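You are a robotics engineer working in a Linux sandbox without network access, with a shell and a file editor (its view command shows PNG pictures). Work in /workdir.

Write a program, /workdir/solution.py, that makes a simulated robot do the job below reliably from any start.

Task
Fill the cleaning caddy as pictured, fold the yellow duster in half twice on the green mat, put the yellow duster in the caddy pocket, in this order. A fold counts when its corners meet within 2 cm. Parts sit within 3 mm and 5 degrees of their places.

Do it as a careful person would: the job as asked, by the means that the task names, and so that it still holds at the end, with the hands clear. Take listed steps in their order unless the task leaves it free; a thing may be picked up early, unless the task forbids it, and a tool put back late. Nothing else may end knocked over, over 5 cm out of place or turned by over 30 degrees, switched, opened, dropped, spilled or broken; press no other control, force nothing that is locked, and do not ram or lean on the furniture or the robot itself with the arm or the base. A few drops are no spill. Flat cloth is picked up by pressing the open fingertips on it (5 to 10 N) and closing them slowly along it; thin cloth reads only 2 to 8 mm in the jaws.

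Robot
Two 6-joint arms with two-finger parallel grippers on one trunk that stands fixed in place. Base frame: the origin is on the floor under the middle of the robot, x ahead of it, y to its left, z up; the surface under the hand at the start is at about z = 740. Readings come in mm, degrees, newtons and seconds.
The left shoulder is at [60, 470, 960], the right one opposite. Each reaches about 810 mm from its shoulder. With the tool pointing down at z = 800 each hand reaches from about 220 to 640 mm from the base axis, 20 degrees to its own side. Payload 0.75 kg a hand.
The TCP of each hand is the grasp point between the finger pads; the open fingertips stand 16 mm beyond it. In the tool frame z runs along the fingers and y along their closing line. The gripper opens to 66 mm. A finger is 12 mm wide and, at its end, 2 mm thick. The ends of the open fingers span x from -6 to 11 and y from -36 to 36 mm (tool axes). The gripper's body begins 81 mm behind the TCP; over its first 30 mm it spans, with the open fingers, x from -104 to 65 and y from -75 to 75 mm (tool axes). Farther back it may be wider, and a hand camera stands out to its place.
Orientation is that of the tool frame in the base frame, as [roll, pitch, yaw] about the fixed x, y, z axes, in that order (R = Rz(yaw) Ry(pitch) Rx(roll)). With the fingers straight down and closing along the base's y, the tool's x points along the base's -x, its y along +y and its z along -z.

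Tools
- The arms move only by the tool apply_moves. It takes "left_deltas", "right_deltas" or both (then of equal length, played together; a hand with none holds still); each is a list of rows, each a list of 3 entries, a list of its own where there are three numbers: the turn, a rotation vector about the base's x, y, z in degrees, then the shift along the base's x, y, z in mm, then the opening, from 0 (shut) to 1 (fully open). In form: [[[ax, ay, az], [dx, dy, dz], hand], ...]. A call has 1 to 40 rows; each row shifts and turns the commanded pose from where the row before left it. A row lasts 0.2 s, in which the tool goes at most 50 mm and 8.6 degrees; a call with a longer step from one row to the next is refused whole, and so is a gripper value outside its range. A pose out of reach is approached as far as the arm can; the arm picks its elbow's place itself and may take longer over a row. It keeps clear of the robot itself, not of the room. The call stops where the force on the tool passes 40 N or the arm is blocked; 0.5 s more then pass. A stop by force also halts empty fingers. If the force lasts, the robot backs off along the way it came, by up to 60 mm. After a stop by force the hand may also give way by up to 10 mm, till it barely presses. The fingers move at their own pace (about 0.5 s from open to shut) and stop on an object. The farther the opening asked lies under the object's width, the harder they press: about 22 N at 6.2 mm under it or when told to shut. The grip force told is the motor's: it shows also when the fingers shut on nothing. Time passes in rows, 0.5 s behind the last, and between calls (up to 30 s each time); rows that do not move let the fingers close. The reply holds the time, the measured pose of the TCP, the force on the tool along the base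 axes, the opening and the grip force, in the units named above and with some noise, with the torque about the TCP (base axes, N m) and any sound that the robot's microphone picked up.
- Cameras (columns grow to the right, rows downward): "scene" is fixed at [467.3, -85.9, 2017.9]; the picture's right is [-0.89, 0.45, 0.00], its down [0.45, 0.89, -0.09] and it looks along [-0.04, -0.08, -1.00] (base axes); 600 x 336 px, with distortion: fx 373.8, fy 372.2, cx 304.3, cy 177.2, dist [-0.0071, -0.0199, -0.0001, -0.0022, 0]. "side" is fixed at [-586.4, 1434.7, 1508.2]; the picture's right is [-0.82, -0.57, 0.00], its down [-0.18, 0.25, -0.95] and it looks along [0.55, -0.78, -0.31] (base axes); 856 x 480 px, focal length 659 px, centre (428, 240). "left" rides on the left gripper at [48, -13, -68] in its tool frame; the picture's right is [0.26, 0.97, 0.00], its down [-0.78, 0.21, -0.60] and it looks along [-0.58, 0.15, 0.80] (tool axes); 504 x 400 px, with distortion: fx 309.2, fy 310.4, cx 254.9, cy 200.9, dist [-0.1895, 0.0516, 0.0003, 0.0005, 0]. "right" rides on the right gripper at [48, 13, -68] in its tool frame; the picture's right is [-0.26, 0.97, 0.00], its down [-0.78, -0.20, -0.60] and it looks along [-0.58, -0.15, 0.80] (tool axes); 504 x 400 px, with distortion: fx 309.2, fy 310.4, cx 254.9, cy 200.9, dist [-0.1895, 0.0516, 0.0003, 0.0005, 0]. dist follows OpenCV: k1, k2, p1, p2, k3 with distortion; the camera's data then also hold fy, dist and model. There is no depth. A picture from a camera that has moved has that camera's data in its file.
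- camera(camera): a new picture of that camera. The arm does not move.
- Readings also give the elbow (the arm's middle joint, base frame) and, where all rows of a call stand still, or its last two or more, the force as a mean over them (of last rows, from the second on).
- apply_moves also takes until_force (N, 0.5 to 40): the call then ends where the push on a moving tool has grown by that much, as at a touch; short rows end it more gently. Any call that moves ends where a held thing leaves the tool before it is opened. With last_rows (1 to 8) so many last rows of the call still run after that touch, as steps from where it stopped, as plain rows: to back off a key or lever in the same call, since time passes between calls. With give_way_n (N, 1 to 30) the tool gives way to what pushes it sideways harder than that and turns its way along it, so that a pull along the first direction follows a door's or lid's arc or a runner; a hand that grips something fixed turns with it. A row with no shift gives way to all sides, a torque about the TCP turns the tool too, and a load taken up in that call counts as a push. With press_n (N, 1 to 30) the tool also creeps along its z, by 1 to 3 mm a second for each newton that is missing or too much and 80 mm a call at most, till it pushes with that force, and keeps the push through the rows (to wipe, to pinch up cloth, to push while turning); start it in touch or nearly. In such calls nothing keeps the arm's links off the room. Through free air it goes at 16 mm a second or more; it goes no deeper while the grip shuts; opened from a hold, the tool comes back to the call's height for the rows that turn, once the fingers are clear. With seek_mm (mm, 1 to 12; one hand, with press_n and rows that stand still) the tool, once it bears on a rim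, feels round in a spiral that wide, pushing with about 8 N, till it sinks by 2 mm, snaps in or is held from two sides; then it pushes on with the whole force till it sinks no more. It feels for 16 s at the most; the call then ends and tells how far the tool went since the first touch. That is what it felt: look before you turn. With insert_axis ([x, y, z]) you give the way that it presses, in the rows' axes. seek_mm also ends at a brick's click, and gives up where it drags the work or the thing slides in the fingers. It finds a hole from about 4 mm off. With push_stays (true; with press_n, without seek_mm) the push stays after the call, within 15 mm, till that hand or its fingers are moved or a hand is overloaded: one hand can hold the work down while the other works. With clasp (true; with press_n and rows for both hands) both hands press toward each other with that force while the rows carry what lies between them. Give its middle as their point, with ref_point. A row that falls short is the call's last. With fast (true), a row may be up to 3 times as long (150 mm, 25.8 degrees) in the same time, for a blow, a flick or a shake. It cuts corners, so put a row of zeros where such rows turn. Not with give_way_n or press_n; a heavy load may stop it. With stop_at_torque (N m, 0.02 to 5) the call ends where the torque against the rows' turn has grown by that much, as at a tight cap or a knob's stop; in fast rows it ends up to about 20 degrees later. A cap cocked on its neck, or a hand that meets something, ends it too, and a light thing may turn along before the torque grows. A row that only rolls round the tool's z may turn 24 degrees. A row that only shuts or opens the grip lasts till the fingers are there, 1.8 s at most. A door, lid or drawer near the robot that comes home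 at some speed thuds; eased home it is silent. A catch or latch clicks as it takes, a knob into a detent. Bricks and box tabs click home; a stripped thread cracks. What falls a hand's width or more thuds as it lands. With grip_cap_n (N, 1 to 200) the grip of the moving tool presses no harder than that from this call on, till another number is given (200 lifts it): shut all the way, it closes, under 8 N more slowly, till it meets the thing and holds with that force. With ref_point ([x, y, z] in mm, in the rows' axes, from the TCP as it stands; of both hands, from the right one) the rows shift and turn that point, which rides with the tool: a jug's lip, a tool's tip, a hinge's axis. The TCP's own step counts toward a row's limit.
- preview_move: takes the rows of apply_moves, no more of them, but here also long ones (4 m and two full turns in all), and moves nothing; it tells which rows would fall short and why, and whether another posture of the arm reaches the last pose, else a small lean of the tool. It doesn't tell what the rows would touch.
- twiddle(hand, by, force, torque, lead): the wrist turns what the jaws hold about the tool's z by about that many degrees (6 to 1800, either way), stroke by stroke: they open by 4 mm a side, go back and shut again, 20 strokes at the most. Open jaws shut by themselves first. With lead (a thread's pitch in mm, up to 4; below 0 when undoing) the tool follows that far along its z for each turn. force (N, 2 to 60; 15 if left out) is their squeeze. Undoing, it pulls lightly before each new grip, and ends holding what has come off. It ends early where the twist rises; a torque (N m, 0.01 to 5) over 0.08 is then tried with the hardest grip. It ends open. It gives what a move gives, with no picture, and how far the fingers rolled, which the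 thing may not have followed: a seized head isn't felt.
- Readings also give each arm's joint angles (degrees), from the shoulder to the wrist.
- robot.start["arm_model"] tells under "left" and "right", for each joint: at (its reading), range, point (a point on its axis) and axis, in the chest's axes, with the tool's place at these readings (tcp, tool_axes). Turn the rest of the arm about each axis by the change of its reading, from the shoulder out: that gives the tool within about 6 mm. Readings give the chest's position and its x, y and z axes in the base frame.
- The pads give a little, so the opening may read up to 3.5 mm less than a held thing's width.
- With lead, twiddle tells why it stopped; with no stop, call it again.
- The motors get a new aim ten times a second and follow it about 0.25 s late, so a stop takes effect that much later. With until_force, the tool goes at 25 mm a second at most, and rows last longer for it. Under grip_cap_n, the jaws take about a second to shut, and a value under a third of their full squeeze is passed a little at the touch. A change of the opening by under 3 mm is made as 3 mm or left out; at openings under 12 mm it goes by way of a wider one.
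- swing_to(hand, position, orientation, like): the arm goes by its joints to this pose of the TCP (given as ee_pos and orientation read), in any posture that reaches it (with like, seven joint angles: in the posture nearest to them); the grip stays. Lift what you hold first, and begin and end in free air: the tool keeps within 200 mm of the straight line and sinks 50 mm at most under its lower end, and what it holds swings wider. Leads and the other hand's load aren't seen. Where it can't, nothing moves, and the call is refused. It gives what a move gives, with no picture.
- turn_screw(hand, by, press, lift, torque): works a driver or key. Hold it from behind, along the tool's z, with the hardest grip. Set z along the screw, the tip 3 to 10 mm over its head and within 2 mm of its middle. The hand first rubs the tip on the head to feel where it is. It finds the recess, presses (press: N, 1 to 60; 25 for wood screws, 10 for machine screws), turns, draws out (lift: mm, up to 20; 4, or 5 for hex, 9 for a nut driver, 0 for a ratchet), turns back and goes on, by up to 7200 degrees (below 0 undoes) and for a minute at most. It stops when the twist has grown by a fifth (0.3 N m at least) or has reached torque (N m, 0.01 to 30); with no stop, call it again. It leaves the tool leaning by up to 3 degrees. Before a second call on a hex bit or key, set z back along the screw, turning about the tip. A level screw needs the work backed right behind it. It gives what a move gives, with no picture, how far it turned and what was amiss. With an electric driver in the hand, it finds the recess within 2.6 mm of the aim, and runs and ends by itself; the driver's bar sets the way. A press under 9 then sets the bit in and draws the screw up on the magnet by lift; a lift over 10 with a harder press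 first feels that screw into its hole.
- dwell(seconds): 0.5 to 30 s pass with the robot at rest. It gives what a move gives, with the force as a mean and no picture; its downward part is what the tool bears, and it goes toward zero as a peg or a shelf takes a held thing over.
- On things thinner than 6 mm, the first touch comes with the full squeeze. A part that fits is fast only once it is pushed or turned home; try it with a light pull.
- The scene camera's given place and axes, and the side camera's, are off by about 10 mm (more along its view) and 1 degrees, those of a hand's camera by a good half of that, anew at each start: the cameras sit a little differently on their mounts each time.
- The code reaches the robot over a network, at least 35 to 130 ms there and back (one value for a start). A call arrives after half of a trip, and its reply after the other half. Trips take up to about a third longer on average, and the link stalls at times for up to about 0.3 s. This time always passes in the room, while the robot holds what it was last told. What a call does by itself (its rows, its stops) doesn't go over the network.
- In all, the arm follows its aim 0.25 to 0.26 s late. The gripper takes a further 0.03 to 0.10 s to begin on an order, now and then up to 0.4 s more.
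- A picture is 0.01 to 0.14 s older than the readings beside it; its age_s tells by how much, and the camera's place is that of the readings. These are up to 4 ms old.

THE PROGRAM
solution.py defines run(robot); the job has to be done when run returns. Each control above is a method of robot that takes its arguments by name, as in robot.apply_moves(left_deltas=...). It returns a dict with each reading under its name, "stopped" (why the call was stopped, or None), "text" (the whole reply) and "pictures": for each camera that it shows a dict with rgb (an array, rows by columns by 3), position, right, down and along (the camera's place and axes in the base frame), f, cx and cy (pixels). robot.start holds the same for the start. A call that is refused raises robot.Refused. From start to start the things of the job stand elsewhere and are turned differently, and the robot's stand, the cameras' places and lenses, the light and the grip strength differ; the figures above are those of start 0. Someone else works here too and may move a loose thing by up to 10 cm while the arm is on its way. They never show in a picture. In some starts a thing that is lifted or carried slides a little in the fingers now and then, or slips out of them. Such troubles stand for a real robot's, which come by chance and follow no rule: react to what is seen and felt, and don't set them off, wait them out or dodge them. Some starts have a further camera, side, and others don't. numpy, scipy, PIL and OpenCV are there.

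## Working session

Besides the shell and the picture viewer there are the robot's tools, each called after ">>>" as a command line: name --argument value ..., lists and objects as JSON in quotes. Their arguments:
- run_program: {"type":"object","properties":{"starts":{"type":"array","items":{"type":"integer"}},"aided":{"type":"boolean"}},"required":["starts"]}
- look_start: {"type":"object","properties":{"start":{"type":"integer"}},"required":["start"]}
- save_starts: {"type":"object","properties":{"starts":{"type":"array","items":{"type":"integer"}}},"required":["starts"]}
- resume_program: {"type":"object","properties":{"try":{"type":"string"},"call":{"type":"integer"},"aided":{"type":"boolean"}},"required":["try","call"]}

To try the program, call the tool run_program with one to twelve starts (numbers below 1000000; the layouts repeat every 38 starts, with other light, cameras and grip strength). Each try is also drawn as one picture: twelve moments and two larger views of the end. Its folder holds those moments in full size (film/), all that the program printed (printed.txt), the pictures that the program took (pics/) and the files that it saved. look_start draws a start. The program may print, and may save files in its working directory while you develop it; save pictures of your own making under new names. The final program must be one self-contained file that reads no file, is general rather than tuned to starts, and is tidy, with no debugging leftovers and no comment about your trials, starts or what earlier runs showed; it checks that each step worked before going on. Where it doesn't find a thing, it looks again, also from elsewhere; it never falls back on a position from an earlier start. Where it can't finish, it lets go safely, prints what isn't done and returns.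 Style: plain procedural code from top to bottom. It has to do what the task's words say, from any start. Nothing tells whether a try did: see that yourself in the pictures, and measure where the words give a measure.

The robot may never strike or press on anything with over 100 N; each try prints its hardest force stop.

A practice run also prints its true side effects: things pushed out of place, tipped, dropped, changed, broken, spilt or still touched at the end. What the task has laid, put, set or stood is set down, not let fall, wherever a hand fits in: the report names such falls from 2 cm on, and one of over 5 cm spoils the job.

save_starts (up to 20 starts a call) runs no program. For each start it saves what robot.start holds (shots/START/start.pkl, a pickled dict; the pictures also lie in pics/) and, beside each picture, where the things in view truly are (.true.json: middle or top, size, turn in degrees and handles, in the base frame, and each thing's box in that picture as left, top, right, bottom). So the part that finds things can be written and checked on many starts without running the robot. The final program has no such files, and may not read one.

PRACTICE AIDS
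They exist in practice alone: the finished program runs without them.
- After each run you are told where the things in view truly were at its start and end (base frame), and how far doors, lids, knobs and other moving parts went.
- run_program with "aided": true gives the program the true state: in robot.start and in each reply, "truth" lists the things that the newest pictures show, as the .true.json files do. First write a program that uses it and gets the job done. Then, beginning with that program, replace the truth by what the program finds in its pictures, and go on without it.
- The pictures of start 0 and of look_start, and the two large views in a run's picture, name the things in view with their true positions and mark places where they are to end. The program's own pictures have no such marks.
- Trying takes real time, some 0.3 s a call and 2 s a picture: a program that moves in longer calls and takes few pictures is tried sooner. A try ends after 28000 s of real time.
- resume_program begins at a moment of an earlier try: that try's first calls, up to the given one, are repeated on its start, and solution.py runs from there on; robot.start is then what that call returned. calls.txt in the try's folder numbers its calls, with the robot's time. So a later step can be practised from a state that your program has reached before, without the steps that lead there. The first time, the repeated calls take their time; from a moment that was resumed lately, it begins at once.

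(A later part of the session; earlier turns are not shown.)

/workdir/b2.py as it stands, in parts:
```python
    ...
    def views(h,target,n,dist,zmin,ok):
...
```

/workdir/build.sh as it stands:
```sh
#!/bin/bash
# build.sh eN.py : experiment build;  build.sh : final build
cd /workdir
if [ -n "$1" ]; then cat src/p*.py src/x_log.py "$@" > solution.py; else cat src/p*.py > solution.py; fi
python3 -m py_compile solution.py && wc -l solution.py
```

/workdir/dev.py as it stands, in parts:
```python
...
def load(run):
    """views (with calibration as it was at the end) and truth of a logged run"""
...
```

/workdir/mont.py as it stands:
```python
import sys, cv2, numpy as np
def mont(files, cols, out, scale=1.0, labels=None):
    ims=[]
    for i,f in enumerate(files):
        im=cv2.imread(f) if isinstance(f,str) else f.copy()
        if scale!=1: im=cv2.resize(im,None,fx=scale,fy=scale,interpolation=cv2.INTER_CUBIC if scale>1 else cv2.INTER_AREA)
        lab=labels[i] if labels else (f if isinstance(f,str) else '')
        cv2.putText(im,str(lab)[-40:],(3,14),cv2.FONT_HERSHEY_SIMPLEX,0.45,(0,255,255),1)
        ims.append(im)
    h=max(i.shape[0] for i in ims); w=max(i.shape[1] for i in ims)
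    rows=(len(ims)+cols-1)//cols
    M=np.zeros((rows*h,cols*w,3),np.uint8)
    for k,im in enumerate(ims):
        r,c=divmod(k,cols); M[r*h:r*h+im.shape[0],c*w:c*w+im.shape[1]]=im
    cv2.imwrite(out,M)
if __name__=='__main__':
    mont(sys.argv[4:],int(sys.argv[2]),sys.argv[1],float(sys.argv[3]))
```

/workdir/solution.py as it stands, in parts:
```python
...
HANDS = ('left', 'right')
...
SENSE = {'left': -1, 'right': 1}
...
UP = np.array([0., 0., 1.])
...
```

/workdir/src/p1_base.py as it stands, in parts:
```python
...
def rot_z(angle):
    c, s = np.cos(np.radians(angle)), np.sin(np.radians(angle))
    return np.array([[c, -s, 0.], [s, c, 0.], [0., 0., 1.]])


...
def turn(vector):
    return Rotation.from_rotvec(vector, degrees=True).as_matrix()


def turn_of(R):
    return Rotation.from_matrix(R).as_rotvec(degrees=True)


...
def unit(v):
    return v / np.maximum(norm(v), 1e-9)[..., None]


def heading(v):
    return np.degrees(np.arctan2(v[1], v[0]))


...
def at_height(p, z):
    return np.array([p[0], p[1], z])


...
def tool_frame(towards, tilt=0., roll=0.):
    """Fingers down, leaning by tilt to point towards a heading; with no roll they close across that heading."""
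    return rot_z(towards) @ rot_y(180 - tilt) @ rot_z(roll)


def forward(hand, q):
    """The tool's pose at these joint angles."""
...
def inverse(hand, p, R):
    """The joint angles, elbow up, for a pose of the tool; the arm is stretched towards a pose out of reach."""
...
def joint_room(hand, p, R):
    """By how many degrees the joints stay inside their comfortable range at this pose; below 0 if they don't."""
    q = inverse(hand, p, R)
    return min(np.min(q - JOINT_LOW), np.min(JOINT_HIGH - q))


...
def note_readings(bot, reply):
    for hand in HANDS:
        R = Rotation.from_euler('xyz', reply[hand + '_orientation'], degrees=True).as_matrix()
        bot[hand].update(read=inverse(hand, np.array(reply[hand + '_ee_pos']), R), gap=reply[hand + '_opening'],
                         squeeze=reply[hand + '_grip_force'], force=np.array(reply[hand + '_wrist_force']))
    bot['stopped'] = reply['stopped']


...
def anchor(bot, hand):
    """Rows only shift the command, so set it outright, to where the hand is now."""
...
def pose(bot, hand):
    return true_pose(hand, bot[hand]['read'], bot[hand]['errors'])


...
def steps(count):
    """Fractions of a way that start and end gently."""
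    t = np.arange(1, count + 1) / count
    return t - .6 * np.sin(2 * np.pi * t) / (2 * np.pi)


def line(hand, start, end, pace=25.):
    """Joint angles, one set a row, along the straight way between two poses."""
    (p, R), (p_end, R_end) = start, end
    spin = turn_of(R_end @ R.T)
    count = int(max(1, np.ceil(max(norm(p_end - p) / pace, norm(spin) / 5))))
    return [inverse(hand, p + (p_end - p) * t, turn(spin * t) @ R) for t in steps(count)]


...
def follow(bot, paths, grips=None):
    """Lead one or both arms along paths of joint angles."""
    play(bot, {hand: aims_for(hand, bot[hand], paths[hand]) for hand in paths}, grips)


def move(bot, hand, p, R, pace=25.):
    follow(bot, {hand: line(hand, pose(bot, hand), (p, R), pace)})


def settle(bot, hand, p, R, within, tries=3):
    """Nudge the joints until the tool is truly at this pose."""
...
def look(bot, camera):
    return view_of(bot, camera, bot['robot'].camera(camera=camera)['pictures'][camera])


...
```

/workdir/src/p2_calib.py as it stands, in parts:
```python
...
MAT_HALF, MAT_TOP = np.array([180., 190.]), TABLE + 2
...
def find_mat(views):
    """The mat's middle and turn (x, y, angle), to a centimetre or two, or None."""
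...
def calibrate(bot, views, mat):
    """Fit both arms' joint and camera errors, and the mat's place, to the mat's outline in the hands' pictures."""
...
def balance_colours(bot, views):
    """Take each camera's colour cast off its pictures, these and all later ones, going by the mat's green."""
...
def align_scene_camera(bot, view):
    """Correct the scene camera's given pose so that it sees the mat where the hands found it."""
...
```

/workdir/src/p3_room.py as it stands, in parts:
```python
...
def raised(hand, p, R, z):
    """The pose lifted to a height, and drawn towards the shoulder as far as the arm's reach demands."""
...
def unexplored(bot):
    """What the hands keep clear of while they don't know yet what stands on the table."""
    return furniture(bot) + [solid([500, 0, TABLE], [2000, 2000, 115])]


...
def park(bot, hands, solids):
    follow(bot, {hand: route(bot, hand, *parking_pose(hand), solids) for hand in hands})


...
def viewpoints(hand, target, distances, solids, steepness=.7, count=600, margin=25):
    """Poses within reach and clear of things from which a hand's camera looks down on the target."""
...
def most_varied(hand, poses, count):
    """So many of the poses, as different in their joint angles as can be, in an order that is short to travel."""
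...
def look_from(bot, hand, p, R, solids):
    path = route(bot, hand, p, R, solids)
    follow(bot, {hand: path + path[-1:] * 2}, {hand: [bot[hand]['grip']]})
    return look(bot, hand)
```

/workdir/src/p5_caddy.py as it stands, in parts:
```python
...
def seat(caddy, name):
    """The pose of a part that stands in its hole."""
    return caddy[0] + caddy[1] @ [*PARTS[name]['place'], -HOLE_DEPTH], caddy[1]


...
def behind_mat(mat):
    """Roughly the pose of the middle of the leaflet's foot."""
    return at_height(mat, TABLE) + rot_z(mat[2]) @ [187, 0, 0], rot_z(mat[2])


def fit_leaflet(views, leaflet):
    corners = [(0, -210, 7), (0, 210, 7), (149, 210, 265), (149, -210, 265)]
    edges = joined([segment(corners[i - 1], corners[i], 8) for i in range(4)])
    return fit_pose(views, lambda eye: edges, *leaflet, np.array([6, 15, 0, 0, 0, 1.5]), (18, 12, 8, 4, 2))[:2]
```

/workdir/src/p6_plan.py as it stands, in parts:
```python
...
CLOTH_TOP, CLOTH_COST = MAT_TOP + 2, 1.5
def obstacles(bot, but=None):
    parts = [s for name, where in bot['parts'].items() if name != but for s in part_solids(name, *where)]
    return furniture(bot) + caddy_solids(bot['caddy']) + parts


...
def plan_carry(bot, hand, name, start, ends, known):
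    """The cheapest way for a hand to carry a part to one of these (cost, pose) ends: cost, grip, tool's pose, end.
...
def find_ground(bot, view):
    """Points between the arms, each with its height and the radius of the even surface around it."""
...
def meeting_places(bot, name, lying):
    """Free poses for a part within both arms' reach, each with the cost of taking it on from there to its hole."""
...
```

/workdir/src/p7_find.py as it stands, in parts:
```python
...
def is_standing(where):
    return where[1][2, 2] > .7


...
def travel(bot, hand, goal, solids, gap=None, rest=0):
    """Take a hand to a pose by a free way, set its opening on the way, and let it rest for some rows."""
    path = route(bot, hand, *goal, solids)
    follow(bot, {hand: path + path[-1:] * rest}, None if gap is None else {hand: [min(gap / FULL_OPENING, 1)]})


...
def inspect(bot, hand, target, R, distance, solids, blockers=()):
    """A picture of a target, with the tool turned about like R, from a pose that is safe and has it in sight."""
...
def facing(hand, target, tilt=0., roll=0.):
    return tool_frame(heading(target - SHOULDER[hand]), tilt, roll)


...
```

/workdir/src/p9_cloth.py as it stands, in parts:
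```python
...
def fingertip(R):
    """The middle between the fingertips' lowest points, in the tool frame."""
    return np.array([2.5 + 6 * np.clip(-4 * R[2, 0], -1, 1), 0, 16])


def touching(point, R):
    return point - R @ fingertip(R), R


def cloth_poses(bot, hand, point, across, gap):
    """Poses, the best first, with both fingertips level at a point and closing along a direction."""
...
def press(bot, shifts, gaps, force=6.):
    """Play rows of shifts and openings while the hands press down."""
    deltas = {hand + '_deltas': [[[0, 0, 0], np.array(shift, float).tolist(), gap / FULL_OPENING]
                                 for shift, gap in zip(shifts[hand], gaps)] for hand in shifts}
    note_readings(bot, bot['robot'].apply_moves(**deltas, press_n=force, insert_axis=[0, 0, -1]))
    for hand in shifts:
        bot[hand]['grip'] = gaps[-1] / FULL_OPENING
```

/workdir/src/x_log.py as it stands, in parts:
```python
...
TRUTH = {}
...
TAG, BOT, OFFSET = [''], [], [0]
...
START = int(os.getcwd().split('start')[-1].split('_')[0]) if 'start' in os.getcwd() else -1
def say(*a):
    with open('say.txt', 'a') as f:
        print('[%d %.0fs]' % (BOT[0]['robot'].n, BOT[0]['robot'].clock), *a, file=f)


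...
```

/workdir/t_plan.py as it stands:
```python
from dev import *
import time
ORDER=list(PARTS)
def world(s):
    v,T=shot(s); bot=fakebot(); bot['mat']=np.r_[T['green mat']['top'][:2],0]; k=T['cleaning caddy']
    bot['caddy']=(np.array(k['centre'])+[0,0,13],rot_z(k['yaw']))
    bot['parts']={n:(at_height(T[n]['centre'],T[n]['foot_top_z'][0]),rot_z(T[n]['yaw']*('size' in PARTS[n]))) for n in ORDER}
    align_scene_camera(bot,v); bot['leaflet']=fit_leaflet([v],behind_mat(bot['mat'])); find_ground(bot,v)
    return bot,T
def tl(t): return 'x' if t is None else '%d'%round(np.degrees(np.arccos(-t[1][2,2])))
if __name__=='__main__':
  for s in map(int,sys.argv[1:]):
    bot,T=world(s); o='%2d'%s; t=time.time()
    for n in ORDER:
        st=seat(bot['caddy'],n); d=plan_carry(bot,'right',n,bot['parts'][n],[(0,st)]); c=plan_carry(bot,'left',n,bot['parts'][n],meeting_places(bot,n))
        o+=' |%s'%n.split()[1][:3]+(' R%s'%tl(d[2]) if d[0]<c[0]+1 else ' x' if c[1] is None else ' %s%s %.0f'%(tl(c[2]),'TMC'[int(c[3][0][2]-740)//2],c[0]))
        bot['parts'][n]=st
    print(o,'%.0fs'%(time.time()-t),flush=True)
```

```bash
cd /workdir; cat >> src/x_log.py <<'EOF'


def cal_point(bot, c):
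    return at_height(bot['mat'], 0) + rot_z(bot['mat'][2]) @ (np.array(c, float) - at_height(TRUTH['green mat']['top'], 0))


def true_corners(bot):
    return np.array([cal_point(bot, c) for c in TRUTH['yellow duster']['own_corners']])


def quick_bearings(bot):
    """calibration (cached by start number); parts and caddy from the truth"""
    import glob
    bot.update({'leaflet': behind_mat(np.array([400., 0, 0])), 'parts': {}, 'filled': [], 'last seen': {}})
    park(bot, HANDS, unexplored(bot))
    scene = look(bot, 'scene')
    old = [pickle.load(open(f, 'rb')) for f in sorted(glob.glob(f'/workdir/runs/*_start{START}/bot.pkl')) if f.split('/')[3] >= '015']
    old = [o for o in old if 'ground' in o]
    if old:
        for k in ('mat', 'gains', 'scene', 'leaflet', 'ground'):
            bot[k] = old[0][k]
        for h in HANDS:
            bot[h]['errors'] = old[0][h]['errors']
    else:
        bot['mat'] = find_mat([scene])
        bot['leaflet'], views = behind_mat(bot['mat']), []
        TAG[0] = 'mat'
        for hand in HANDS:
            target = at_height(bot['mat'], MAT_TOP) + [-30, -SENSE[hand] * 50, 0]
            for p, R in most_varied(hand, viewpoints(hand, target, (300, 460), unexplored(bot), .75), 10):
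                views.append(look_from(bot, hand, p, R, unexplored(bot)))
            park(bot, [hand], unexplored(bot))
        balance_colours(bot, views + [scene])
        calibrate(bot, views, bot['mat'])
        align_scene_camera(bot, scene)
        find_ground(bot, scene)
        bot['leaflet'] = fit_leaflet(views + [scene], fit_leaflet([scene], behind_mat(bot['mat'])))
    k = TRUTH['cleaning caddy']
    bot['caddy'] = (cal_point(bot, k['centre']) + [0, 0, 13], rot_z(k['yaw'] + bot['mat'][2]))
    bot['parts'] = {n: (at_height(cal_point(bot, TRUTH[n]['centre']), TRUTH[n]['foot_top_z'][0]), rot_z(TRUTH[n]['yaw'] * ('size' in PARTS[n])))
                    for n in PARTS if n in TRUTH}
EOF
cat > e5.py <<'EOF'
STARTS = [25, 63, 101, 139, 6, 44, 82, 120, 24, 62, 100, 138]
#            out, gap, keep, side tilt
VARIANTS = [(8, 36, 1, 0), (8, 50, 1, 0), (8, 36, 0, 0), (8, 50, 0, 0), (-8, 30, 1, 0), (-8, 30, 0, 0), (20, 50, 0, 0), (4, 24, 1, 0),
            (-8, 45, 1, 0), (8, 64, 1, 0), (8, 36, 1, 4), (8, 50, 1, 3)]


def tip(bot, hand):
    p, R = pose(bot, hand)
    return p + R @ fingertip(R)


def tell(bot, what):
    C = true_corners(bot)
    say(what, 'corners', *C.round(), 'top', TRUTH['yellow duster']['top_z'], 'tips', *[np.r_[tip(bot, h), bot[h]['gap'], bot[h]['force'][2]] for h in HANDS])


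def pinch(bot, hand, corner, outward, out, gap, keep, lean):
    point = at_height(corner + outward * (out - gap / 2), CLOTH_TOP)
    tool = cloth_poses(bot, hand, point, outward, gap)[0]
    tool = touching(point, turn(np.cross(UP, outward) * lean) @ tool[1])
    say(hand, 'tilt %.0f' % np.degrees(np.arccos(-tool[1][2, 2])), 'aim', point)
    travel(bot, hand, raised(hand, *tool, tool[0][2] + 50), obstacles(bot), gap=gap, rest=2)
    look(bot, hand)
    move(bot, hand, tool[0] + 5 * UP, tool[1], 8)
    settle(bot, hand, tool[0] + 5 * UP, tool[1], 1.5)
    tell(bot, 'over')
    press(bot, {hand: np.zeros((8, 3))}, [gap] * 8)
    tell(bot, 'pressed')
    look(bot, hand)
    gaps = list(np.linspace(gap, 14, int((gap - 14) / 3.3) + 1))[1:] + [0]
    shifts = [-outward * keep * (a - b) / 2 for a, b in zip([gap] + gaps, gaps)]
    press(bot, {hand: shifts + [np.zeros(3)] * 2}, gaps + [0, 0])
    tell(bot, 'closed')
    look(bot, hand)
    note_readings(bot, bot['robot'].apply_moves(**{hand + '_deltas': [[[0, 0, 0], [*(-outward[:2] * 1.), 5], 0]] * 4}))
    anchor(bot, hand)
    tell(bot, 'lifted')


def experiment(bot):
    quick_bearings(bot)
    TAG[0] = 'yellow duster'
    out, gap, keep, lean = VARIANTS[STARTS.index(START)]
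    say('variant', out, gap, keep, lean)
    look(bot, 'scene')
    C0 = true_corners(bot)
    mid = C0.mean(0)
    ends = {'left': (3, 0), 'right': (2, 1)}
    for hand in HANDS:
        corner = true_corners(bot)[ends[hand][0]]
        pinch(bot, hand, corner, unit(at_height(C0[ends[hand][0]] - mid, 0)), out, gap, keep, lean)
    C = true_corners(bot)
    inner = gap - out
    starts = {h: (tip(bot, h), pose(bot, h)[1]) for h in HANDS}
    goals = {}
    for hand, spin in (('left', -90), ('right', 45)):
        outward = unit(at_height(C0[ends[hand][1]] - mid, 0))
        R = starts[hand][1]
        goals[hand] = (at_height(C[ends[hand][1]] - outward * inner * .8, 755), tool_frame(heading(R[:, 1]) - 90 + spin))
    paths = {h: [] for h in HANDS}
    for t in steps(36):
        for h in HANDS:
            (a, Ra), (b, Rb) = starts[h], goals[h]
            s = (1 - np.cos(np.pi * t)) / 2
            point = a + (b - a) * s + UP * (95 - inner / 2) * np.sin(np.pi * t)
            paths[h].append(inverse(h, *touching(point, turn(turn_of(Rb @ Ra.T) * s) @ Ra)))
    say('room', [min(joint_room(h, *forward(h, q)) for q in paths[h]).round() for h in HANDS])
    follow(bot, {h: paths[h][:18] for h in HANDS})
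    tell(bot, 'apex')
    for h in HANDS:
        look(bot, h)
    follow(bot, {h: paths[h][18:] + paths[h][-1:] * 2 for h in HANDS})
    tell(bot, 'there')
    for h in HANDS:
        look(bot, h)
    follow(bot, {h: paths[h][-1:] * 3 for h in HANDS}, {h: [.25, .45, .6] for h in HANDS})
    tell(bot, 'opened')
    follow(bot, {h: line(h, pose(bot, h), (pose(bot, h)[0] + 70 * UP, pose(bot, h)[1]), 8) for h in HANDS})
    tell(bot, 'up')
    for h in HANDS:
        look(bot, h)
    park(bot, HANDS, obstacles(bot))
    look(bot, 'scene')
    C = true_corners(bot)
    say('RESULT', (C[3] - C[0]).round(), (C[2] - C[1]).round(), 'base moved', (C[0] - C0[0]).round(), (C[1] - C0[1]).round())
    target = at_height(C.mean(0), CLOTH_TOP)
    inspect(bot, 'right', target, facing('right', target), 300, obstacles(bot))
EOF
./build.sh e5.py
cat > t_off.py <<'EOF'
from dev import *
from t_plan import world
import time
for s in map(int,sys.argv[1:]):
    bot,T=world(s); o='%2d'%s; t=time.time()
    for n in PARTS:
        st=seat(bot['caddy'],n); start=bot['parts'][n]
        cost,grip,tool,_=plan_carry(bot,'right',n,start,[(0,st)],{}); hand,end='right',None; t0=time.time()
        for lying in (False,True):
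            if cost>(1e3 if lying else 5):
                ends=meeting_places(bot,n,lying)
                for c in HANDS:
                    plan=plan_carry(bot,c,n,start,ends,{})
                    if plan[0]+1<cost: hand,(cost,grip,tool,end)=c,plan
        o+=' |%s'%n.split()[1][:3]+(' x' if grip is None else ' %s%d%s %.0f'%(hand[0].upper(),round(np.degrees(np.arccos(-tool[1][2,2]))),'' if end is None else 'TMC'[min(2,int(end[0][2]-740)//2)]+('' if is_standing(end) else '_'),cost))
        bot['parts'][n]=st
    print(o,'%.0fs'%(time.time()-t),flush=True)
EOF
python3 t_off.py 21 2
```

```text
1873 solution.py
21 |pol L0M 3 |spr R40 4 |bru L10M 3 |tub R30 4 |gre L0M 3 |cle L10M 3 |blo L20M 3 |wip L55M 11 |cas L0T 4 17s
 2 |pol L20M 3 |spr L59M 9 |bru L10M 3 |tub L40M 5 |gre L20C 5 |cle L20M 4 |blo L20M 4 |wip L0C 6 |cas L10C 5 22s
```

>>> run_program --starts '[25,63,101,139,6,44,82,120,24,62,100,138]' --aided true

```text
start 25: the program ran to its end; ended at 176 s after 80 calls; force stops 0; side effects: none; picture: runs/016_start25/film.png
truly, at the start (base frame, mm): cleaning caddy middle [457.0, -351.0, 753.0], turned -86.0 degrees; contact spray can middle [427.0, 279.0, 792.0], turned 131.0 degrees; key polish bottle middle [557.0, 435.0, 788.0], turned 116.0 degrees; swab tube middle [473.0, 352.0, 782.0], turned -149.0 degrees; key brush middle [659.0, 313.0, 786.0], turned -10.0 degrees; head cleaner bottle middle [732.0, 371.0, 775.0], turned -66.0 degrees; fader grease pot middle [599.0, 293.0, 763.0], turned -95.0 degrees; dust blower middle [498.0, 279.0, 794.0], turned -48.0 degrees; cleaning cassette box middle [350.0, 383.0, 773.0], turned -75.0 degrees; screen wipes pack middle [316.0, 279.0, 770.0], turned -15.0 degrees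; yellow duster middle [448.0, -10.0, 743.0], its own corners [[298.0, 131.0, 743.0], [306.0, -150.0, 744.0], [590.0, -146.0, 743.0], [581.0, 135.0, 743.0]], 100% lying open; green mat top [460.0, 15.0, 742.0], turned -90.0 degrees; caddy pocket top [384.0, -356.0, 746.0], turned -86.0 degrees; orange patch lead middle [455.0, 562.0, 742.0]; purple patch lead middle [545.0, 562.0, 742.0]; caddy leaflet middle [744.0, 15.0, 873.0], turned -90.0 degrees
truly, at the end (base frame, mm): cleaning caddy middle [457.0, -351.0, 753.0], turned -86.0 degrees; contact spray can middle [427.0, 279.0, 792.0], turned 131.0 degrees; key polish bottle middle [557.0, 435.0, 788.0], turned 116.0 degrees; swab tube middle [473.0, 352.0, 782.0], turned -149.0 degrees; key brush middle [659.0, 313.0, 786.0], turned -10.0 degrees; head cleaner bottle middle [732.0, 371.0, 775.0], turned -66.0 degrees; fader grease pot middle [599.0, 293.0, 763.0], turned -95.0 degrees; dust blower middle [498.0, 279.0, 794.0], turned -48.0 degrees; cleaning cassette box middle [350.0, 383.0, 773.0], turned -75.0 degrees; screen wipes pack middle [316.0, 279.0, 770.0], turned -15.0 degrees; yellow duster middle [376.0, -12.0, 745.0], its own corners [[311.0, 127.0, 743.0], [331.0, -153.0, 743.0], [295.0, -143.0, 743.0], [311.0, 116.0, 759.0]], 55% lying open; green mat top [460.0, 15.0, 742.0], turned -90.0 degrees; caddy pocket top [384.0, -356.0, 746.0], turned -86.0 degrees; yellow patch lead middle [365.0, 637.0, 742.0]; yellow patch plug middle [343.0, 734.0, 745.0], turned -177.0 degrees; yellow patch plug middle [387.0, 734.0, 745.0], turned -176.0 degrees

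start 63: the program ran to its end; ended at 171 s after 80 calls; force stops 0; side effects: none; picture: runs/016_start63/film.png
truly, at the start (base frame, mm): cleaning caddy middle [457.0, -351.0, 753.0], turned -86.0 degrees; contact spray can middle [427.0, 279.0, 792.0], turned 131.0 degrees; key polish bottle middle [557.0, 435.0, 788.0], turned 116.0 degrees; swab tube middle [473.0, 352.0, 782.0], turned -149.0 degrees; key brush middle [659.0, 313.0, 786.0], turned -10.0 degrees; head cleaner bottle middle [732.0, 371.0, 775.0], turned -66.0 degrees; fader grease pot middle [599.0, 292.0, 763.0], turned -95.0 degrees; dust blower middle [498.0, 278.0, 794.0], turned -48.0 degrees; cleaning cassette box middle [350.0, 383.0, 773.0], turned -75.0 degrees; screen wipes pack middle [316.0, 279.0, 770.0], turned -15.0 degrees; yellow duster middle [448.0, -10.0, 743.0], its own corners [[298.0, 131.0, 743.0], [306.0, -150.0, 744.0], [590.0, -146.0, 743.0], [581.0, 135.0, 743.0]], 100% lying open; green mat top [460.0, 15.0, 742.0], turned -90.0 degrees; caddy pocket top [384.0, -356.0, 746.0], turned -86.0 degrees; caddy leaflet middle [744.0, 15.0, 873.0], turned -90.0 degrees
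truly, at the end (base frame, mm): cleaning caddy middle [457.0, -351.0, 753.0], turned -86.0 degrees; contact spray can middle [427.0, 279.0, 792.0], turned 131.0 degrees; key polish bottle middle [557.0, 435.0, 788.0], turned 116.0 degrees; swab tube middle [473.0, 352.0, 782.0], turned -149.0 degrees; key brush middle [659.0, 313.0, 786.0], turned -10.0 degrees; head cleaner bottle middle [732.0, 371.0, 775.0], turned -66.0 degrees; fader grease pot middle [599.0, 292.0, 763.0], turned -95.0 degrees; dust blower middle [498.0, 278.0, 794.0], turned -48.0 degrees; cleaning cassette box middle [350.0, 383.0, 773.0], turned -75.0 degrees; screen wipes pack middle [316.0, 279.0, 770.0], turned -15.0 degrees; yellow duster middle [378.0, -10.0, 745.0], its own corners [[304.0, 128.0, 743.0], [328.0, -152.0, 744.0], [317.0, -136.0, 757.0], [334.0, 95.0, 757.0]], 53% lying open; green mat top [460.0, 15.0, 742.0], turned -90.0 degrees; caddy pocket top [384.0, -356.0, 746.0], turned -86.0 degrees; yellow patch lead middle [365.0, 637.0, 742.0]; yellow patch plug middle [387.0, 734.0, 745.0], turned -176.0 degrees; orange patch plug middle [433.0, 659.0, 745.0], turned -177.0 degrees

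start 101: the program ran to its end; ended at 179 s after 84 calls; force stops 0; side effects: none; picture: runs/016_start101/film.png
truly, at the start (base frame, mm): cleaning caddy middle [457.0, -351.0, 753.0], turned -86.0 degrees; contact spray can middle [427.0, 279.0, 792.0], turned 131.0 degrees; key polish bottle middle [557.0, 435.0, 788.0], turned 116.0 degrees; swab tube middle [473.0, 352.0, 782.0], turned -149.0 degrees; key brush middle [659.0, 313.0, 786.0], turned -10.0 degrees; head cleaner bottle middle [732.0, 371.0, 775.0], turned -66.0 degrees; fader grease pot middle [599.0, 292.0, 763.0], turned -95.0 degrees; dust blower middle [498.0, 278.0, 794.0], turned -48.0 degrees; cleaning cassette box middle [350.0, 383.0, 773.0], turned -75.0 degrees; screen wipes pack middle [316.0, 279.0, 770.0], turned -15.0 degrees; yellow duster middle [448.0, -10.0, 743.0], its own corners [[298.0, 131.0, 743.0], [306.0, -150.0, 744.0], [590.0, -146.0, 743.0], [581.0, 135.0, 743.0]], 100% lying open; green mat top [460.0, 15.0, 742.0], turned -90.0 degrees; caddy pocket top [384.0, -356.0, 746.0], turned -86.0 degrees; orange patch lead middle [455.0, 562.0, 742.0]; purple patch lead middle [545.0, 562.0, 742.0]; caddy leaflet middle [744.0, 15.0, 873.0], turned -90.0 degrees
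truly, at the end (base frame, mm): cleaning caddy middle [457.0, -351.0, 753.0], turned -86.0 degrees; contact spray can middle [427.0, 279.0, 792.0], turned 131.0 degrees; key polish bottle middle [557.0, 435.0, 788.0], turned 116.0 degrees; swab tube middle [473.0, 352.0, 782.0], turned -149.0 degrees; key brush middle [659.0, 313.0, 786.0], turned -10.0 degrees; head cleaner bottle middle [732.0, 371.0, 775.0], turned -66.0 degrees; fader grease pot middle [599.0, 292.0, 763.0], turned -95.0 degrees; dust blower middle [498.0, 278.0, 794.0], turned -48.0 degrees; cleaning cassette box middle [350.0, 383.0, 773.0], turned -75.0 degrees; screen wipes pack middle [316.0, 279.0, 770.0], turned -15.0 degrees; yellow duster middle [374.0, -18.0, 746.0], its own corners [[317.0, 122.0, 743.0], [338.0, -154.0, 744.0], [345.0, -134.0, 773.0], [329.0, 109.0, 751.0]], 48% lying open; green mat top [460.0, 15.0, 742.0], turned -90.0 degrees; caddy pocket top [384.0, -356.0, 746.0], turned -86.0 degrees; yellow patch lead middle [365.0, 637.0, 742.0]; orange patch plug middle [433.0, 659.0, 745.0], turned -177.0 degrees; orange patch lead middle [455.0, 562.0, 742.0]

start 139: the program ran to its end; ended at 200 s after 85 calls; force stops 0; side effects: none; picture: runs/016_start139/film.png
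truly, at the start (base frame, mm): cleaning caddy middle [457.0, -351.0, 753.0], turned -86.0 degrees; contact spray can middle [427.0, 279.0, 792.0], turned 131.0 degrees; key polish bottle middle [557.0, 435.0, 788.0], turned 116.0 degrees; swab tube middle [473.0, 352.0, 782.0], turned -149.0 degrees; key brush middle [659.0, 313.0, 786.0], turned -10.0 degrees; head cleaner bottle middle [732.0, 371.0, 775.0], turned -66.0 degrees; fader grease pot middle [599.0, 292.0, 763.0], turned -95.0 degrees; dust blower middle [498.0, 278.0, 794.0], turned -48.0 degrees; cleaning cassette box middle [350.0, 383.0, 773.0], turned -75.0 degrees; screen wipes pack middle [316.0, 279.0, 770.0], turned -15.0 degrees; yellow duster middle [448.0, -10.0, 743.0], its own corners [[298.0, 131.0, 743.0], [306.0, -150.0, 744.0], [590.0, -146.0, 743.0], [581.0, 135.0, 743.0]], 100% lying open; green mat top [460.0, 15.0, 742.0], turned -90.0 degrees; caddy pocket top [384.0, -356.0, 746.0], turned -86.0 degrees; yellow patch plug middle [343.0, 734.0, 745.0], turned -177.0 degrees; yellow patch plug middle [387.0, 734.0, 745.0], turned -176.0 degrees; yellow patch lead middle [365.0, 637.0, 742.0]
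truly, at the end (base frame, mm): cleaning caddy middle [457.0, -351.0, 753.0], turned -86.0 degrees; contact spray can middle [427.0, 279.0, 792.0], turned 131.0 degrees; key polish bottle middle [557.0, 435.0, 788.0], turned 116.0 degrees; swab tube middle [473.0, 352.0, 782.0], turned -149.0 degrees; key brush middle [659.0, 313.0, 786.0], turned -10.0 degrees; head cleaner bottle middle [732.0, 371.0, 775.0], turned -66.0 degrees; fader grease pot middle [599.0, 292.0, 763.0], turned -95.0 degrees; dust blower middle [498.0, 278.0, 794.0], turned -48.0 degrees; cleaning cassette box middle [350.0, 383.0, 773.0], turned -75.0 degrees; screen wipes pack middle [316.0, 279.0, 770.0], turned -15.0 degrees; yellow duster middle [373.0, -3.0, 746.0], its own corners [[319.0, 132.0, 743.0], [342.0, -149.0, 743.0], [361.0, -129.0, 748.0], [347.0, 121.0, 746.0]], 45% lying open; green mat top [460.0, 15.0, 742.0], turned -90.0 degrees; caddy pocket top [384.0, -356.0, 746.0], turned -86.0 degrees; yellow patch lead middle [365.0, 637.0, 742.0]; orange patch plug middle [433.0, 659.0, 745.0], turned -177.0 degrees; orange patch lead middle [455.0, 562.0, 742.0]

start 6: the program ran to its end; ended at 178 s after 80 calls; force stops 0; side effects: none; picture: runs/016_start6/film.png
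truly, at the start (base frame, mm): cleaning caddy middle [464.0, -347.0, 753.0], turned -80.0 degrees; contact spray can middle [631.0, 370.0, 792.0], turned 12.0 degrees; key polish bottle middle [752.0, 305.0, 788.0], turned -61.0 degrees; swab tube middle [378.0, 331.0, 782.0], turned -53.0 degrees; key brush middle [497.0, 314.0, 786.0], turned -1.0 degrees; head cleaner bottle middle [391.0, 260.0, 775.0], turned -114.0 degrees; fader grease pot middle [303.0, 300.0, 763.0], turned 80.0 degrees; dust blower middle [585.0, 444.0, 794.0], turned -179.0 degrees; cleaning cassette box middle [437.0, 412.0, 773.0], turned -73.0 degrees; screen wipes pack middle [563.0, 325.0, 770.0], turned 84.0 degrees; yellow duster middle [449.0, 23.0, 743.0], its own corners [[302.0, 168.0, 743.0], [304.0, -113.0, 744.0], [587.0, -116.0, 743.0], [586.0, 165.0, 743.0]], 100% lying open; green mat top [460.0, 15.0, 742.0], turned -90.0 degrees; caddy pocket top [392.0, -359.0, 746.0], turned -80.0 degrees; yellow patch plug middle [343.0, 734.0, 745.0], turned -177.0 degrees; yellow patch plug middle [387.0, 734.0, 745.0], turned -176.0 degrees; yellow patch lead middle [365.0, 637.0, 742.0]
truly, at the end (base frame, mm): cleaning caddy middle [464.0, -347.0, 753.0], turned -80.0 degrees; contact spray can middle [631.0, 370.0, 792.0], turned 12.0 degrees; key polish bottle middle [752.0, 305.0, 788.0], turned -61.0 degrees; swab tube middle [378.0, 331.0, 782.0], turned -53.0 degrees; key brush middle [497.0, 314.0, 786.0], turned -1.0 degrees; head cleaner bottle middle [391.0, 260.0, 775.0], turned -114.0 degrees; fader grease pot middle [303.0, 300.0, 763.0], turned 80.0 degrees; dust blower middle [585.0, 444.0, 794.0], turned -179.0 degrees; cleaning cassette box middle [437.0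, 412.0, 773.0], turned -73.0 degrees; screen wipes pack middle [563.0, 325.0, 770.0], turned 84.0 degrees; yellow duster middle [394.0, 49.0, 748.0], its own corners [[294.0, 169.0, 743.0], [338.0, -109.0, 744.0], [509.0, 9.0, 743.0], [354.0, 157.0, 751.0]], 52% lying open; green mat top [460.0, 15.0, 742.0], turned -90.0 degrees; caddy pocket top [392.0, -359.0, 746.0], turned -80.0 degrees; yellow patch lead middle [365.0, 637.0, 742.0]; yellow patch plug middle [343.0, 734.0, 745.0], turned -177.0 degrees; yellow patch plug middle [387.0, 734.0, 745.0], turned -176.0 degrees

start 44: the program ran to its end; ended at 182 s after 82 calls; force stops 0; side effects: none; picture: runs/016_start44/film.png
truly, at the start (base frame, mm): cleaning caddy middle [464.0, -347.0, 753.0], turned -80.0 degrees; contact spray can middle [631.0, 370.0, 792.0], turned 12.0 degrees; key polish bottle middle [752.0, 305.0, 788.0], turned -61.0 degrees; swab tube middle [378.0, 331.0, 782.0], turned -53.0 degrees; key brush middle [497.0, 314.0, 786.0], turned -1.0 degrees; head cleaner bottle middle [391.0, 260.0, 775.0], turned -114.0 degrees; fader grease pot middle [303.0, 300.0, 763.0], turned 80.0 degrees; dust blower middle [585.0, 444.0, 794.0], turned -179.0 degrees; cleaning cassette box middle [437.0, 412.0, 773.0], turned -73.0 degrees; screen wipes pack middle [563.0, 325.0, 770.0], turned 84.0 degrees; yellow duster middle [449.0, 23.0, 743.0], its own corners [[302.0, 168.0, 743.0], [304.0, -113.0, 744.0], [587.0, -116.0, 743.0], [586.0, 165.0, 743.0]], 100% lying open; green mat top [460.0, 15.0, 742.0], turned -90.0 degrees; caddy pocket top [392.0, -359.0, 746.0], turned -80.0 degrees
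truly, at the end (base frame, mm): cleaning caddy middle [464.0, -347.0, 753.0], turned -80.0 degrees; contact spray can middle [631.0, 370.0, 792.0], turned 12.0 degrees; key polish bottle middle [752.0, 305.0, 788.0], turned -61.0 degrees; swab tube middle [378.0, 331.0, 782.0], turned -53.0 degrees; key brush middle [497.0, 314.0, 786.0], turned -1.0 degrees; head cleaner bottle middle [391.0, 260.0, 775.0], turned -114.0 degrees; fader grease pot middle [303.0, 300.0, 763.0], turned 80.0 degrees; dust blower middle [585.0, 444.0, 794.0], turned -179.0 degrees; cleaning cassette box middle [437.0, 412.0, 773.0], turned -73.0 degrees; screen wipes pack middle [563.0, 325.0, 770.0], turned 84.0 degrees; yellow duster middle [404.0, 51.0, 747.0], its own corners [[295.0, 168.0, 743.0], [343.0, -109.0, 744.0], [531.0, 21.0, 743.0], [349.0, 151.0, 769.0]], 58% lying open; green mat top [460.0, 15.0, 742.0], turned -90.0 degrees; caddy pocket top [392.0, -359.0, 746.0], turned -80.0 degrees; yellow patch lead middle [365.0, 637.0, 742.0]; yellow patch plug middle [343.0, 734.0, 745.0], turned -177.0 degrees; yellow patch plug middle [387.0, 734.0, 745.0], turned -176.0 degrees

start 82: the program ran to its end; ended at 187 s after 86 calls; force stops 0; side effects: none; picture: runs/016_start82/film.png
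truly, at the start (base frame, mm): cleaning caddy middle [464.0, -347.0, 753.0], turned -80.0 degrees; contact spray can middle [631.0, 370.0, 792.0], turned 12.0 degrees; key polish bottle middle [752.0, 305.0, 788.0], turned -61.0 degrees; swab tube middle [378.0, 331.0, 782.0], turned -53.0 degrees; key brush middle [497.0, 314.0, 786.0], turned -1.0 degrees; head cleaner bottle middle [391.0, 260.0, 775.0], turned -114.0 degrees; fader grease pot middle [303.0, 299.0, 763.0], turned 80.0 degrees; dust blower middle [585.0, 443.0, 794.0], turned -179.0 degrees; cleaning cassette box middle [438.0, 412.0, 773.0], turned -73.0 degrees; screen wipes pack middle [563.0, 325.0, 770.0], turned 84.0 degrees; yellow duster middle [449.0, 23.0, 743.0], its own corners [[302.0, 168.0, 743.0], [304.0, -113.0, 744.0], [587.0, -116.0, 743.0], [586.0, 164.0, 743.0]], 100% lying open; green mat top [460.0, 15.0, 742.0], turned -90.0 degrees; caddy pocket top [392.0, -360.0, 746.0], turned -80.0 degrees; caddy leaflet middle [744.0, 15.0, 873.0], turned -90.0 degrees
truly, at the end (base frame, mm): cleaning caddy middle [464.0, -347.0, 753.0], turned -80.0 degrees; contact spray can middle [631.0, 370.0, 792.0], turned 12.0 degrees; key polish bottle middle [752.0, 305.0, 788.0], turned -61.0 degrees; swab tube middle [378.0, 331.0, 782.0], turned -53.0 degrees; key brush middle [497.0, 314.0, 786.0], turned -1.0 degrees; head cleaner bottle middle [391.0, 260.0, 775.0], turned -114.0 degrees; fader grease pot middle [303.0, 299.0, 763.0], turned 80.0 degrees; dust blower middle [585.0, 443.0, 794.0], turned -179.0 degrees; cleaning cassette box middle [438.0, 412.0, 773.0], turned -73.0 degrees; screen wipes pack middle [563.0, 325.0, 770.0], turned 84.0 degrees; yellow duster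 middle [410.0, 51.0, 747.0], its own corners [[305.0, 172.0, 743.0], [343.0, -107.0, 744.0], [534.0, 12.0, 744.0], [351.0, 163.0, 765.0]], 56% lying open; green mat top [460.0, 15.0, 742.0], turned -90.0 degrees; caddy pocket top [392.0, -360.0, 746.0], turned -80.0 degrees; yellow patch lead middle [365.0, 637.0, 742.0]; yellow patch plug middle [343.0, 734.0, 745.0], turned -177.0 degrees; yellow patch plug middle [387.0, 734.0, 745.0], turned -176.0 degrees

start 120: the program ran to its end; ended at 187 s after 84 calls; force stops 0; side effects: none; picture: runs/016_start120/film.png
truly, at the start (base frame, mm): cleaning caddy middle [464.0, -347.0, 753.0], turned -80.0 degrees; contact spray can middle [631.0, 370.0, 792.0], turned 12.0 degrees; key polish bottle middle [752.0, 305.0, 788.0], turned -61.0 degrees; swab tube middle [378.0, 331.0, 782.0], turned -53.0 degrees; key brush middle [497.0, 314.0, 786.0], turned -1.0 degrees; head cleaner bottle middle [391.0, 260.0, 775.0], turned -114.0 degrees; fader grease pot middle [303.0, 299.0, 763.0], turned 80.0 degrees; dust blower middle [585.0, 443.0, 794.0], turned -179.0 degrees; cleaning cassette box middle [438.0, 412.0, 773.0], turned -73.0 degrees; screen wipes pack middle [563.0, 325.0, 770.0], turned 84.0 degrees; yellow duster middle [449.0, 23.0, 743.0], its own corners [[302.0, 168.0, 743.0], [304.0, -113.0, 744.0], [587.0, -116.0, 743.0], [586.0, 164.0, 743.0]], 100% lying open; green mat top [460.0, 15.0, 742.0], turned -90.0 degrees; caddy pocket top [392.0, -360.0, 746.0], turned -80.0 degrees; yellow patch plug middle [343.0, 734.0, 745.0], turned -177.0 degrees; yellow patch plug middle [387.0, 734.0, 745.0], turned -176.0 degrees; yellow patch lead middle [365.0, 637.0, 742.0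]
truly, at the end (base frame, mm): cleaning caddy middle [464.0, -347.0, 753.0], turned -80.0 degrees; contact spray can middle [631.0, 370.0, 792.0], turned 12.0 degrees; key polish bottle middle [752.0, 305.0, 788.0], turned -61.0 degrees; swab tube middle [378.0, 331.0, 782.0], turned -53.0 degrees; key brush middle [497.0, 314.0, 786.0], turned -1.0 degrees; head cleaner bottle middle [391.0, 260.0, 775.0], turned -114.0 degrees; fader grease pot middle [303.0, 299.0, 763.0], turned 80.0 degrees; dust blower middle [585.0, 443.0, 794.0], turned -179.0 degrees; cleaning cassette box middle [438.0, 412.0, 773.0], turned -73.0 degrees; screen wipes pack middle [563.0, 325.0, 770.0], turned 84.0 degrees; yellow duster middle [399.0, 46.0, 747.0], its own corners [[291.0, 167.0, 743.0], [329.0, -112.0, 744.0], [519.0, 21.0, 743.0], [327.0, 163.0, 756.0]], 59% lying open; green mat top [460.0, 15.0, 742.0], turned -90.0 degrees; caddy pocket top [392.0, -360.0, 746.0], turned -80.0 degrees; yellow patch lead middle [365.0, 637.0, 742.0]; yellow patch plug middle [343.0, 734.0, 745.0], turned -177.0 degrees; yellow patch plug middle [387.0, 734.0, 745.0], turned -176.0 degrees

start 24: the program ran to its end; ended at 175 s after 80 calls; force stops 0; side effects: none; picture: runs/016_start24/film.png
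truly, at the start (base frame, mm): cleaning caddy middle [533.0, -518.0, 753.0], turned -92.0 degrees; contact spray can middle [695.0, 291.0, 792.0], turned 4.0 degrees; key polish bottle middle [628.0, 195.0, 788.0], turned 156.0 degrees; swab tube middle [468.0, 201.0, 782.0], turned -130.0 degrees; key brush middle [349.0, 369.0, 786.0], turned -141.0 degrees; head cleaner bottle middle [567.0, 247.0, 775.0], turned 18.0 degrees; fader grease pot middle [524.0, 349.0, 763.0], turned 174.0 degrees; dust blower middle [386.0, 174.0, 794.0], turned 65.0 degrees; cleaning cassette box middle [334.0, 254.0, 773.0], turned -90.0 degrees; screen wipes pack middle [310.0, 158.0, 770.0], turned 12.0 degrees; yellow duster middle [457.0, -100.0, 743.0], its own corners [[298.0, 31.0, 743.0], [324.0, -249.0, 744.0], [607.0, -227.0, 743.0], [581.0, 53.0, 743.0]], 100% lying open; green mat top [460.0, -85.0, 742.0], turned -90.0 degrees; caddy pocket top [460.0, -515.0, 746.0], turned -92.0 degrees; yellow patch plug middle [343.0, 634.0, 745.0], turned -177.0 degrees; yellow patch plug middle [387.0, 634.0, 745.0], turned -176.0 degrees; modular synth middle [490.0, 805.0, 772.0], turned -90.0 degrees
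truly, at the end (base frame, mm): cleaning caddy middle [533.0, -518.0, 753.0], turned -92.0 degrees; contact spray can middle [695.0, 291.0, 792.0], turned 4.0 degrees; key polish bottle middle [628.0, 195.0, 788.0], turned 156.0 degrees; swab tube middle [468.0, 201.0, 782.0], turned -130.0 degrees; key brush middle [349.0, 369.0, 786.0], turned -141.0 degrees; head cleaner bottle middle [567.0, 247.0, 775.0], turned 18.0 degrees; fader grease pot middle [524.0, 349.0, 763.0], turned 174.0 degrees; dust blower middle [386.0, 174.0, 794.0], turned 65.0 degrees; cleaning cassette box middle [334.0, 254.0, 773.0], turned -90.0 degrees; screen wipes pack middle [310.0, 158.0, 770.0], turned 12.0 degrees; yellow duster middle [389.0, -95.0, 747.0], its own corners [[311.0, 34.0, 743.0], [357.0, -243.0, 744.0], [377.0, -197.0, 745.0], [369.0, 7.0, 745.0]], 42% lying open; green mat top [460.0, -85.0, 742.0], turned -90.0 degrees; caddy pocket top [460.0, -515.0, 746.0], turned -92.0 degrees; yellow patch plug middle [343.0, 634.0, 745.0], turned -177.0 degrees; yellow patch plug middle [387.0, 634.0, 745.0], turned -176.0 degrees; yellow patch lead middle [365.0, 537.0, 742.0]

start 62: the program ran to its end; ended at 181 s after 84 calls; force stops 0; side effects: none; picture: runs/016_start62/film.png
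truly, at the start (base frame, mm): cleaning caddy middle [533.0, -518.0, 753.0], turned -92.0 degrees; contact spray can middle [695.0, 291.0, 792.0], turned 4.0 degrees; key polish bottle middle [628.0, 195.0, 788.0], turned 156.0 degrees; swab tube middle [468.0, 201.0, 782.0], turned -130.0 degrees; key brush middle [349.0, 369.0, 786.0], turned -141.0 degrees; head cleaner bottle middle [567.0, 247.0, 775.0], turned 18.0 degrees; fader grease pot middle [524.0, 349.0, 763.0], turned 174.0 degrees; dust blower middle [386.0, 174.0, 794.0], turned 65.0 degrees; cleaning cassette box middle [334.0, 254.0, 773.0], turned -90.0 degrees; screen wipes pack middle [310.0, 158.0, 770.0], turned 12.0 degrees; yellow duster middle [457.0, -100.0, 743.0], its own corners [[298.0, 31.0, 743.0], [324.0, -249.0, 744.0], [607.0, -227.0, 743.0], [581.0, 53.0, 743.0]], 100% lying open; green mat top [460.0, -85.0, 742.0], turned -90.0 degrees; caddy pocket top [460.0, -515.0, 746.0], turned -92.0 degrees; caddy leaflet middle [743.0, -65.0, 873.0], turned -88.0 degrees
truly, at the end (base frame, mm): cleaning caddy middle [533.0, -518.0, 753.0], turned -92.0 degrees; contact spray can middle [695.0, 291.0, 792.0], turned 4.0 degrees; key polish bottle middle [628.0, 195.0, 788.0], turned 156.0 degrees; swab tube middle [468.0, 201.0, 782.0], turned -130.0 degrees; key brush middle [349.0, 369.0, 786.0], turned -141.0 degrees; head cleaner bottle middle [567.0, 247.0, 775.0], turned 18.0 degrees; fader grease pot middle [524.0, 349.0, 763.0], turned 174.0 degrees; dust blower middle [386.0, 174.0, 794.0], turned 65.0 degrees; cleaning cassette box middle [334.0, 254.0, 773.0], turned -90.0 degrees; screen wipes pack middle [310.0, 158.0, 770.0], turned 12.0 degrees; yellow duster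 middle [389.0, -107.0, 747.0], its own corners [[311.0, 26.0, 743.0], [358.0, -251.0, 743.0], [395.0, -230.0, 746.0], [345.0, -16.0, 766.0]], 43% lying open; green mat top [460.0, -85.0, 742.0], turned -90.0 degrees; caddy pocket top [460.0, -515.0, 746.0], turned -92.0 degrees; yellow patch plug middle [343.0, 634.0, 745.0], turned -177.0 degrees; yellow patch plug middle [387.0, 634.0, 745.0], turned -176.0 degrees; yellow patch lead middle [365.0, 537.0, 742.0]

start 100: the program ran to its end; ended at 147 s after 71 calls; force stops 1, the hardest at 40 N; side effects: care cloth is still touched; picture: runs/016_start100/film.png
truly, at the start (base frame, mm): cleaning caddy middle [533.0, -518.0, 753.0], turned -92.0 degrees; contact spray can middle [695.0, 291.0, 792.0], turned 4.0 degrees; key polish bottle middle [628.0, 195.0, 788.0], turned 156.0 degrees; swab tube middle [468.0, 201.0, 782.0], turned -130.0 degrees; key brush middle [349.0, 369.0, 786.0], turned -141.0 degrees; head cleaner bottle middle [567.0, 247.0, 775.0], turned 18.0 degrees; fader grease pot middle [524.0, 349.0, 763.0], turned 174.0 degrees; dust blower middle [386.0, 174.0, 794.0], turned 65.0 degrees; cleaning cassette box middle [334.0, 254.0, 773.0], turned -90.0 degrees; screen wipes pack middle [310.0, 158.0, 770.0], turned 12.0 degrees; yellow duster middle [457.0, -100.0, 743.0], its own corners [[298.0, 31.0, 743.0], [324.0, -249.0, 744.0], [607.0, -227.0, 743.0], [581.0, 53.0, 743.0]], 100% lying open; green mat top [460.0, -85.0, 742.0], turned -90.0 degrees; caddy pocket top [460.0, -515.0, 746.0], turned -92.0 degrees
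truly, at the end (base frame, mm): cleaning caddy middle [533.0, -518.0, 753.0], turned -92.0 degrees; contact spray can middle [695.0, 291.0, 792.0], turned 4.0 degrees; key polish bottle middle [628.0, 195.0, 788.0], turned 156.0 degrees; swab tube middle [468.0, 201.0, 782.0], turned -130.0 degrees; key brush middle [349.0, 369.0, 786.0], turned -141.0 degrees; head cleaner bottle middle [567.0, 247.0, 775.0], turned 18.0 degrees; fader grease pot middle [524.0, 349.0, 763.0], turned 174.0 degrees; dust blower middle [386.0, 174.0, 794.0], turned 65.0 degrees; cleaning cassette box middle [334.0, 254.0, 773.0], turned -90.0 degrees; screen wipes pack middle [310.0, 158.0, 770.0], turned 12.0 degrees; yellow duster middle [462.0, -102.0, 746.0], its own corners [[308.0, 30.0, 743.0], [336.0, -250.0, 744.0], [582.0, -221.0, 751.0], [554.0, 36.0, 773.0]], 95% lying open; green mat top [460.0, -85.0, 742.0], turned -90.0 degrees; caddy pocket top [460.0, -515.0, 746.0], turned -92.0 degrees; caddy leaflet middle [743.0, -65.0, 873.0], turned -88.0 degrees; purple patch lead middle [545.0, 462.0, 742.0]; orange patch lead middle [455.0, 462.0, 742.0]
aims_for(hand, bot[hand], paths[hand]) for hand in paths}, grips)
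    ~~~~^^^^^^^^^^^^^^^^^^^^^^^^^^^^^^^^^^^^^^^^^^^^^^^^^^^^^^^^^^^^^^^^^^^^^^^^^^^^^^
  File "solution.py", line 254, in play
    raise Trouble(reason)
<run_path>.Trouble: stopped in row 9 (right hand): the force on the tool passed its limit at 40 N (the readings are from after the stop); the commanded pose is now the measured one

start 138: the program ran to its end; ended at 189 s after 85 calls; force stops 0; side effects: none; picture: runs/016_start138/film.png
truly, at the start (base frame, mm): cleaning caddy middle [533.0, -518.0, 753.0], turned -92.0 degrees; contact spray can middle [695.0, 291.0, 792.0], turned 4.0 degrees; key polish bottle middle [628.0, 195.0, 788.0], turned 156.0 degrees; swab tube middle [468.0, 201.0, 782.0], turned -130.0 degrees; key brush middle [349.0, 369.0, 786.0], turned -141.0 degrees; head cleaner bottle middle [567.0, 247.0, 775.0], turned 18.0 degrees; fader grease pot middle [524.0, 349.0, 763.0], turned 174.0 degrees; dust blower middle [386.0, 174.0, 794.0], turned 65.0 degrees; cleaning cassette box middle [334.0, 254.0, 773.0], turned -90.0 degrees; screen wipes pack middle [310.0, 158.0, 770.0], turned 12.0 degrees; yellow duster middle [457.0, -100.0, 743.0], its own corners [[298.0, 31.0, 743.0], [324.0, -249.0, 744.0], [607.0, -227.0, 743.0], [581.0, 53.0, 743.0]], 100% lying open; green mat top [460.0, -85.0, 742.0], turned -90.0 degrees; caddy pocket top [460.0, -515.0, 746.0], turned -92.0 degrees; caddy leaflet middle [743.0, -65.0, 873.0], turned -88.0 degrees
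truly, at the end (base frame, mm): cleaning caddy middle [533.0, -518.0, 753.0], turned -92.0 degrees; contact spray can middle [695.0, 291.0, 792.0], turned 4.0 degrees; key polish bottle middle [628.0, 195.0, 788.0], turned 156.0 degrees; swab tube middle [468.0, 201.0, 782.0], turned -130.0 degrees; key brush middle [349.0, 369.0, 786.0], turned -141.0 degrees; head cleaner bottle middle [567.0, 247.0, 775.0], turned 18.0 degrees; fader grease pot middle [524.0, 349.0, 763.0], turned 174.0 degrees; dust blower middle [386.0, 174.0, 794.0], turned 65.0 degrees; cleaning cassette box middle [334.0, 254.0, 773.0], turned -90.0 degrees; screen wipes pack middle [310.0, 158.0, 770.0], turned 12.0 degrees; yellow duster middle [369.0, -109.0, 746.0], its own corners [[306.0, 24.0, 743.0], [344.0, -253.0, 743.0], [378.0, -237.0, 746.0], [337.0, 22.0, 749.0]], 44% lying open; green mat top [460.0, -85.0, 742.0], turned -90.0 degrees; caddy pocket top [460.0, -515.0, 746.0], turned -92.0 degrees; yellow patch plug middle [343.0, 634.0, 745.0], turned -177.0 degrees; yellow patch lead middle [365.0, 537.0, 742.0]; orange patch plug middle [433.0, 559.0, 745.0], turned -177.0 degrees
```

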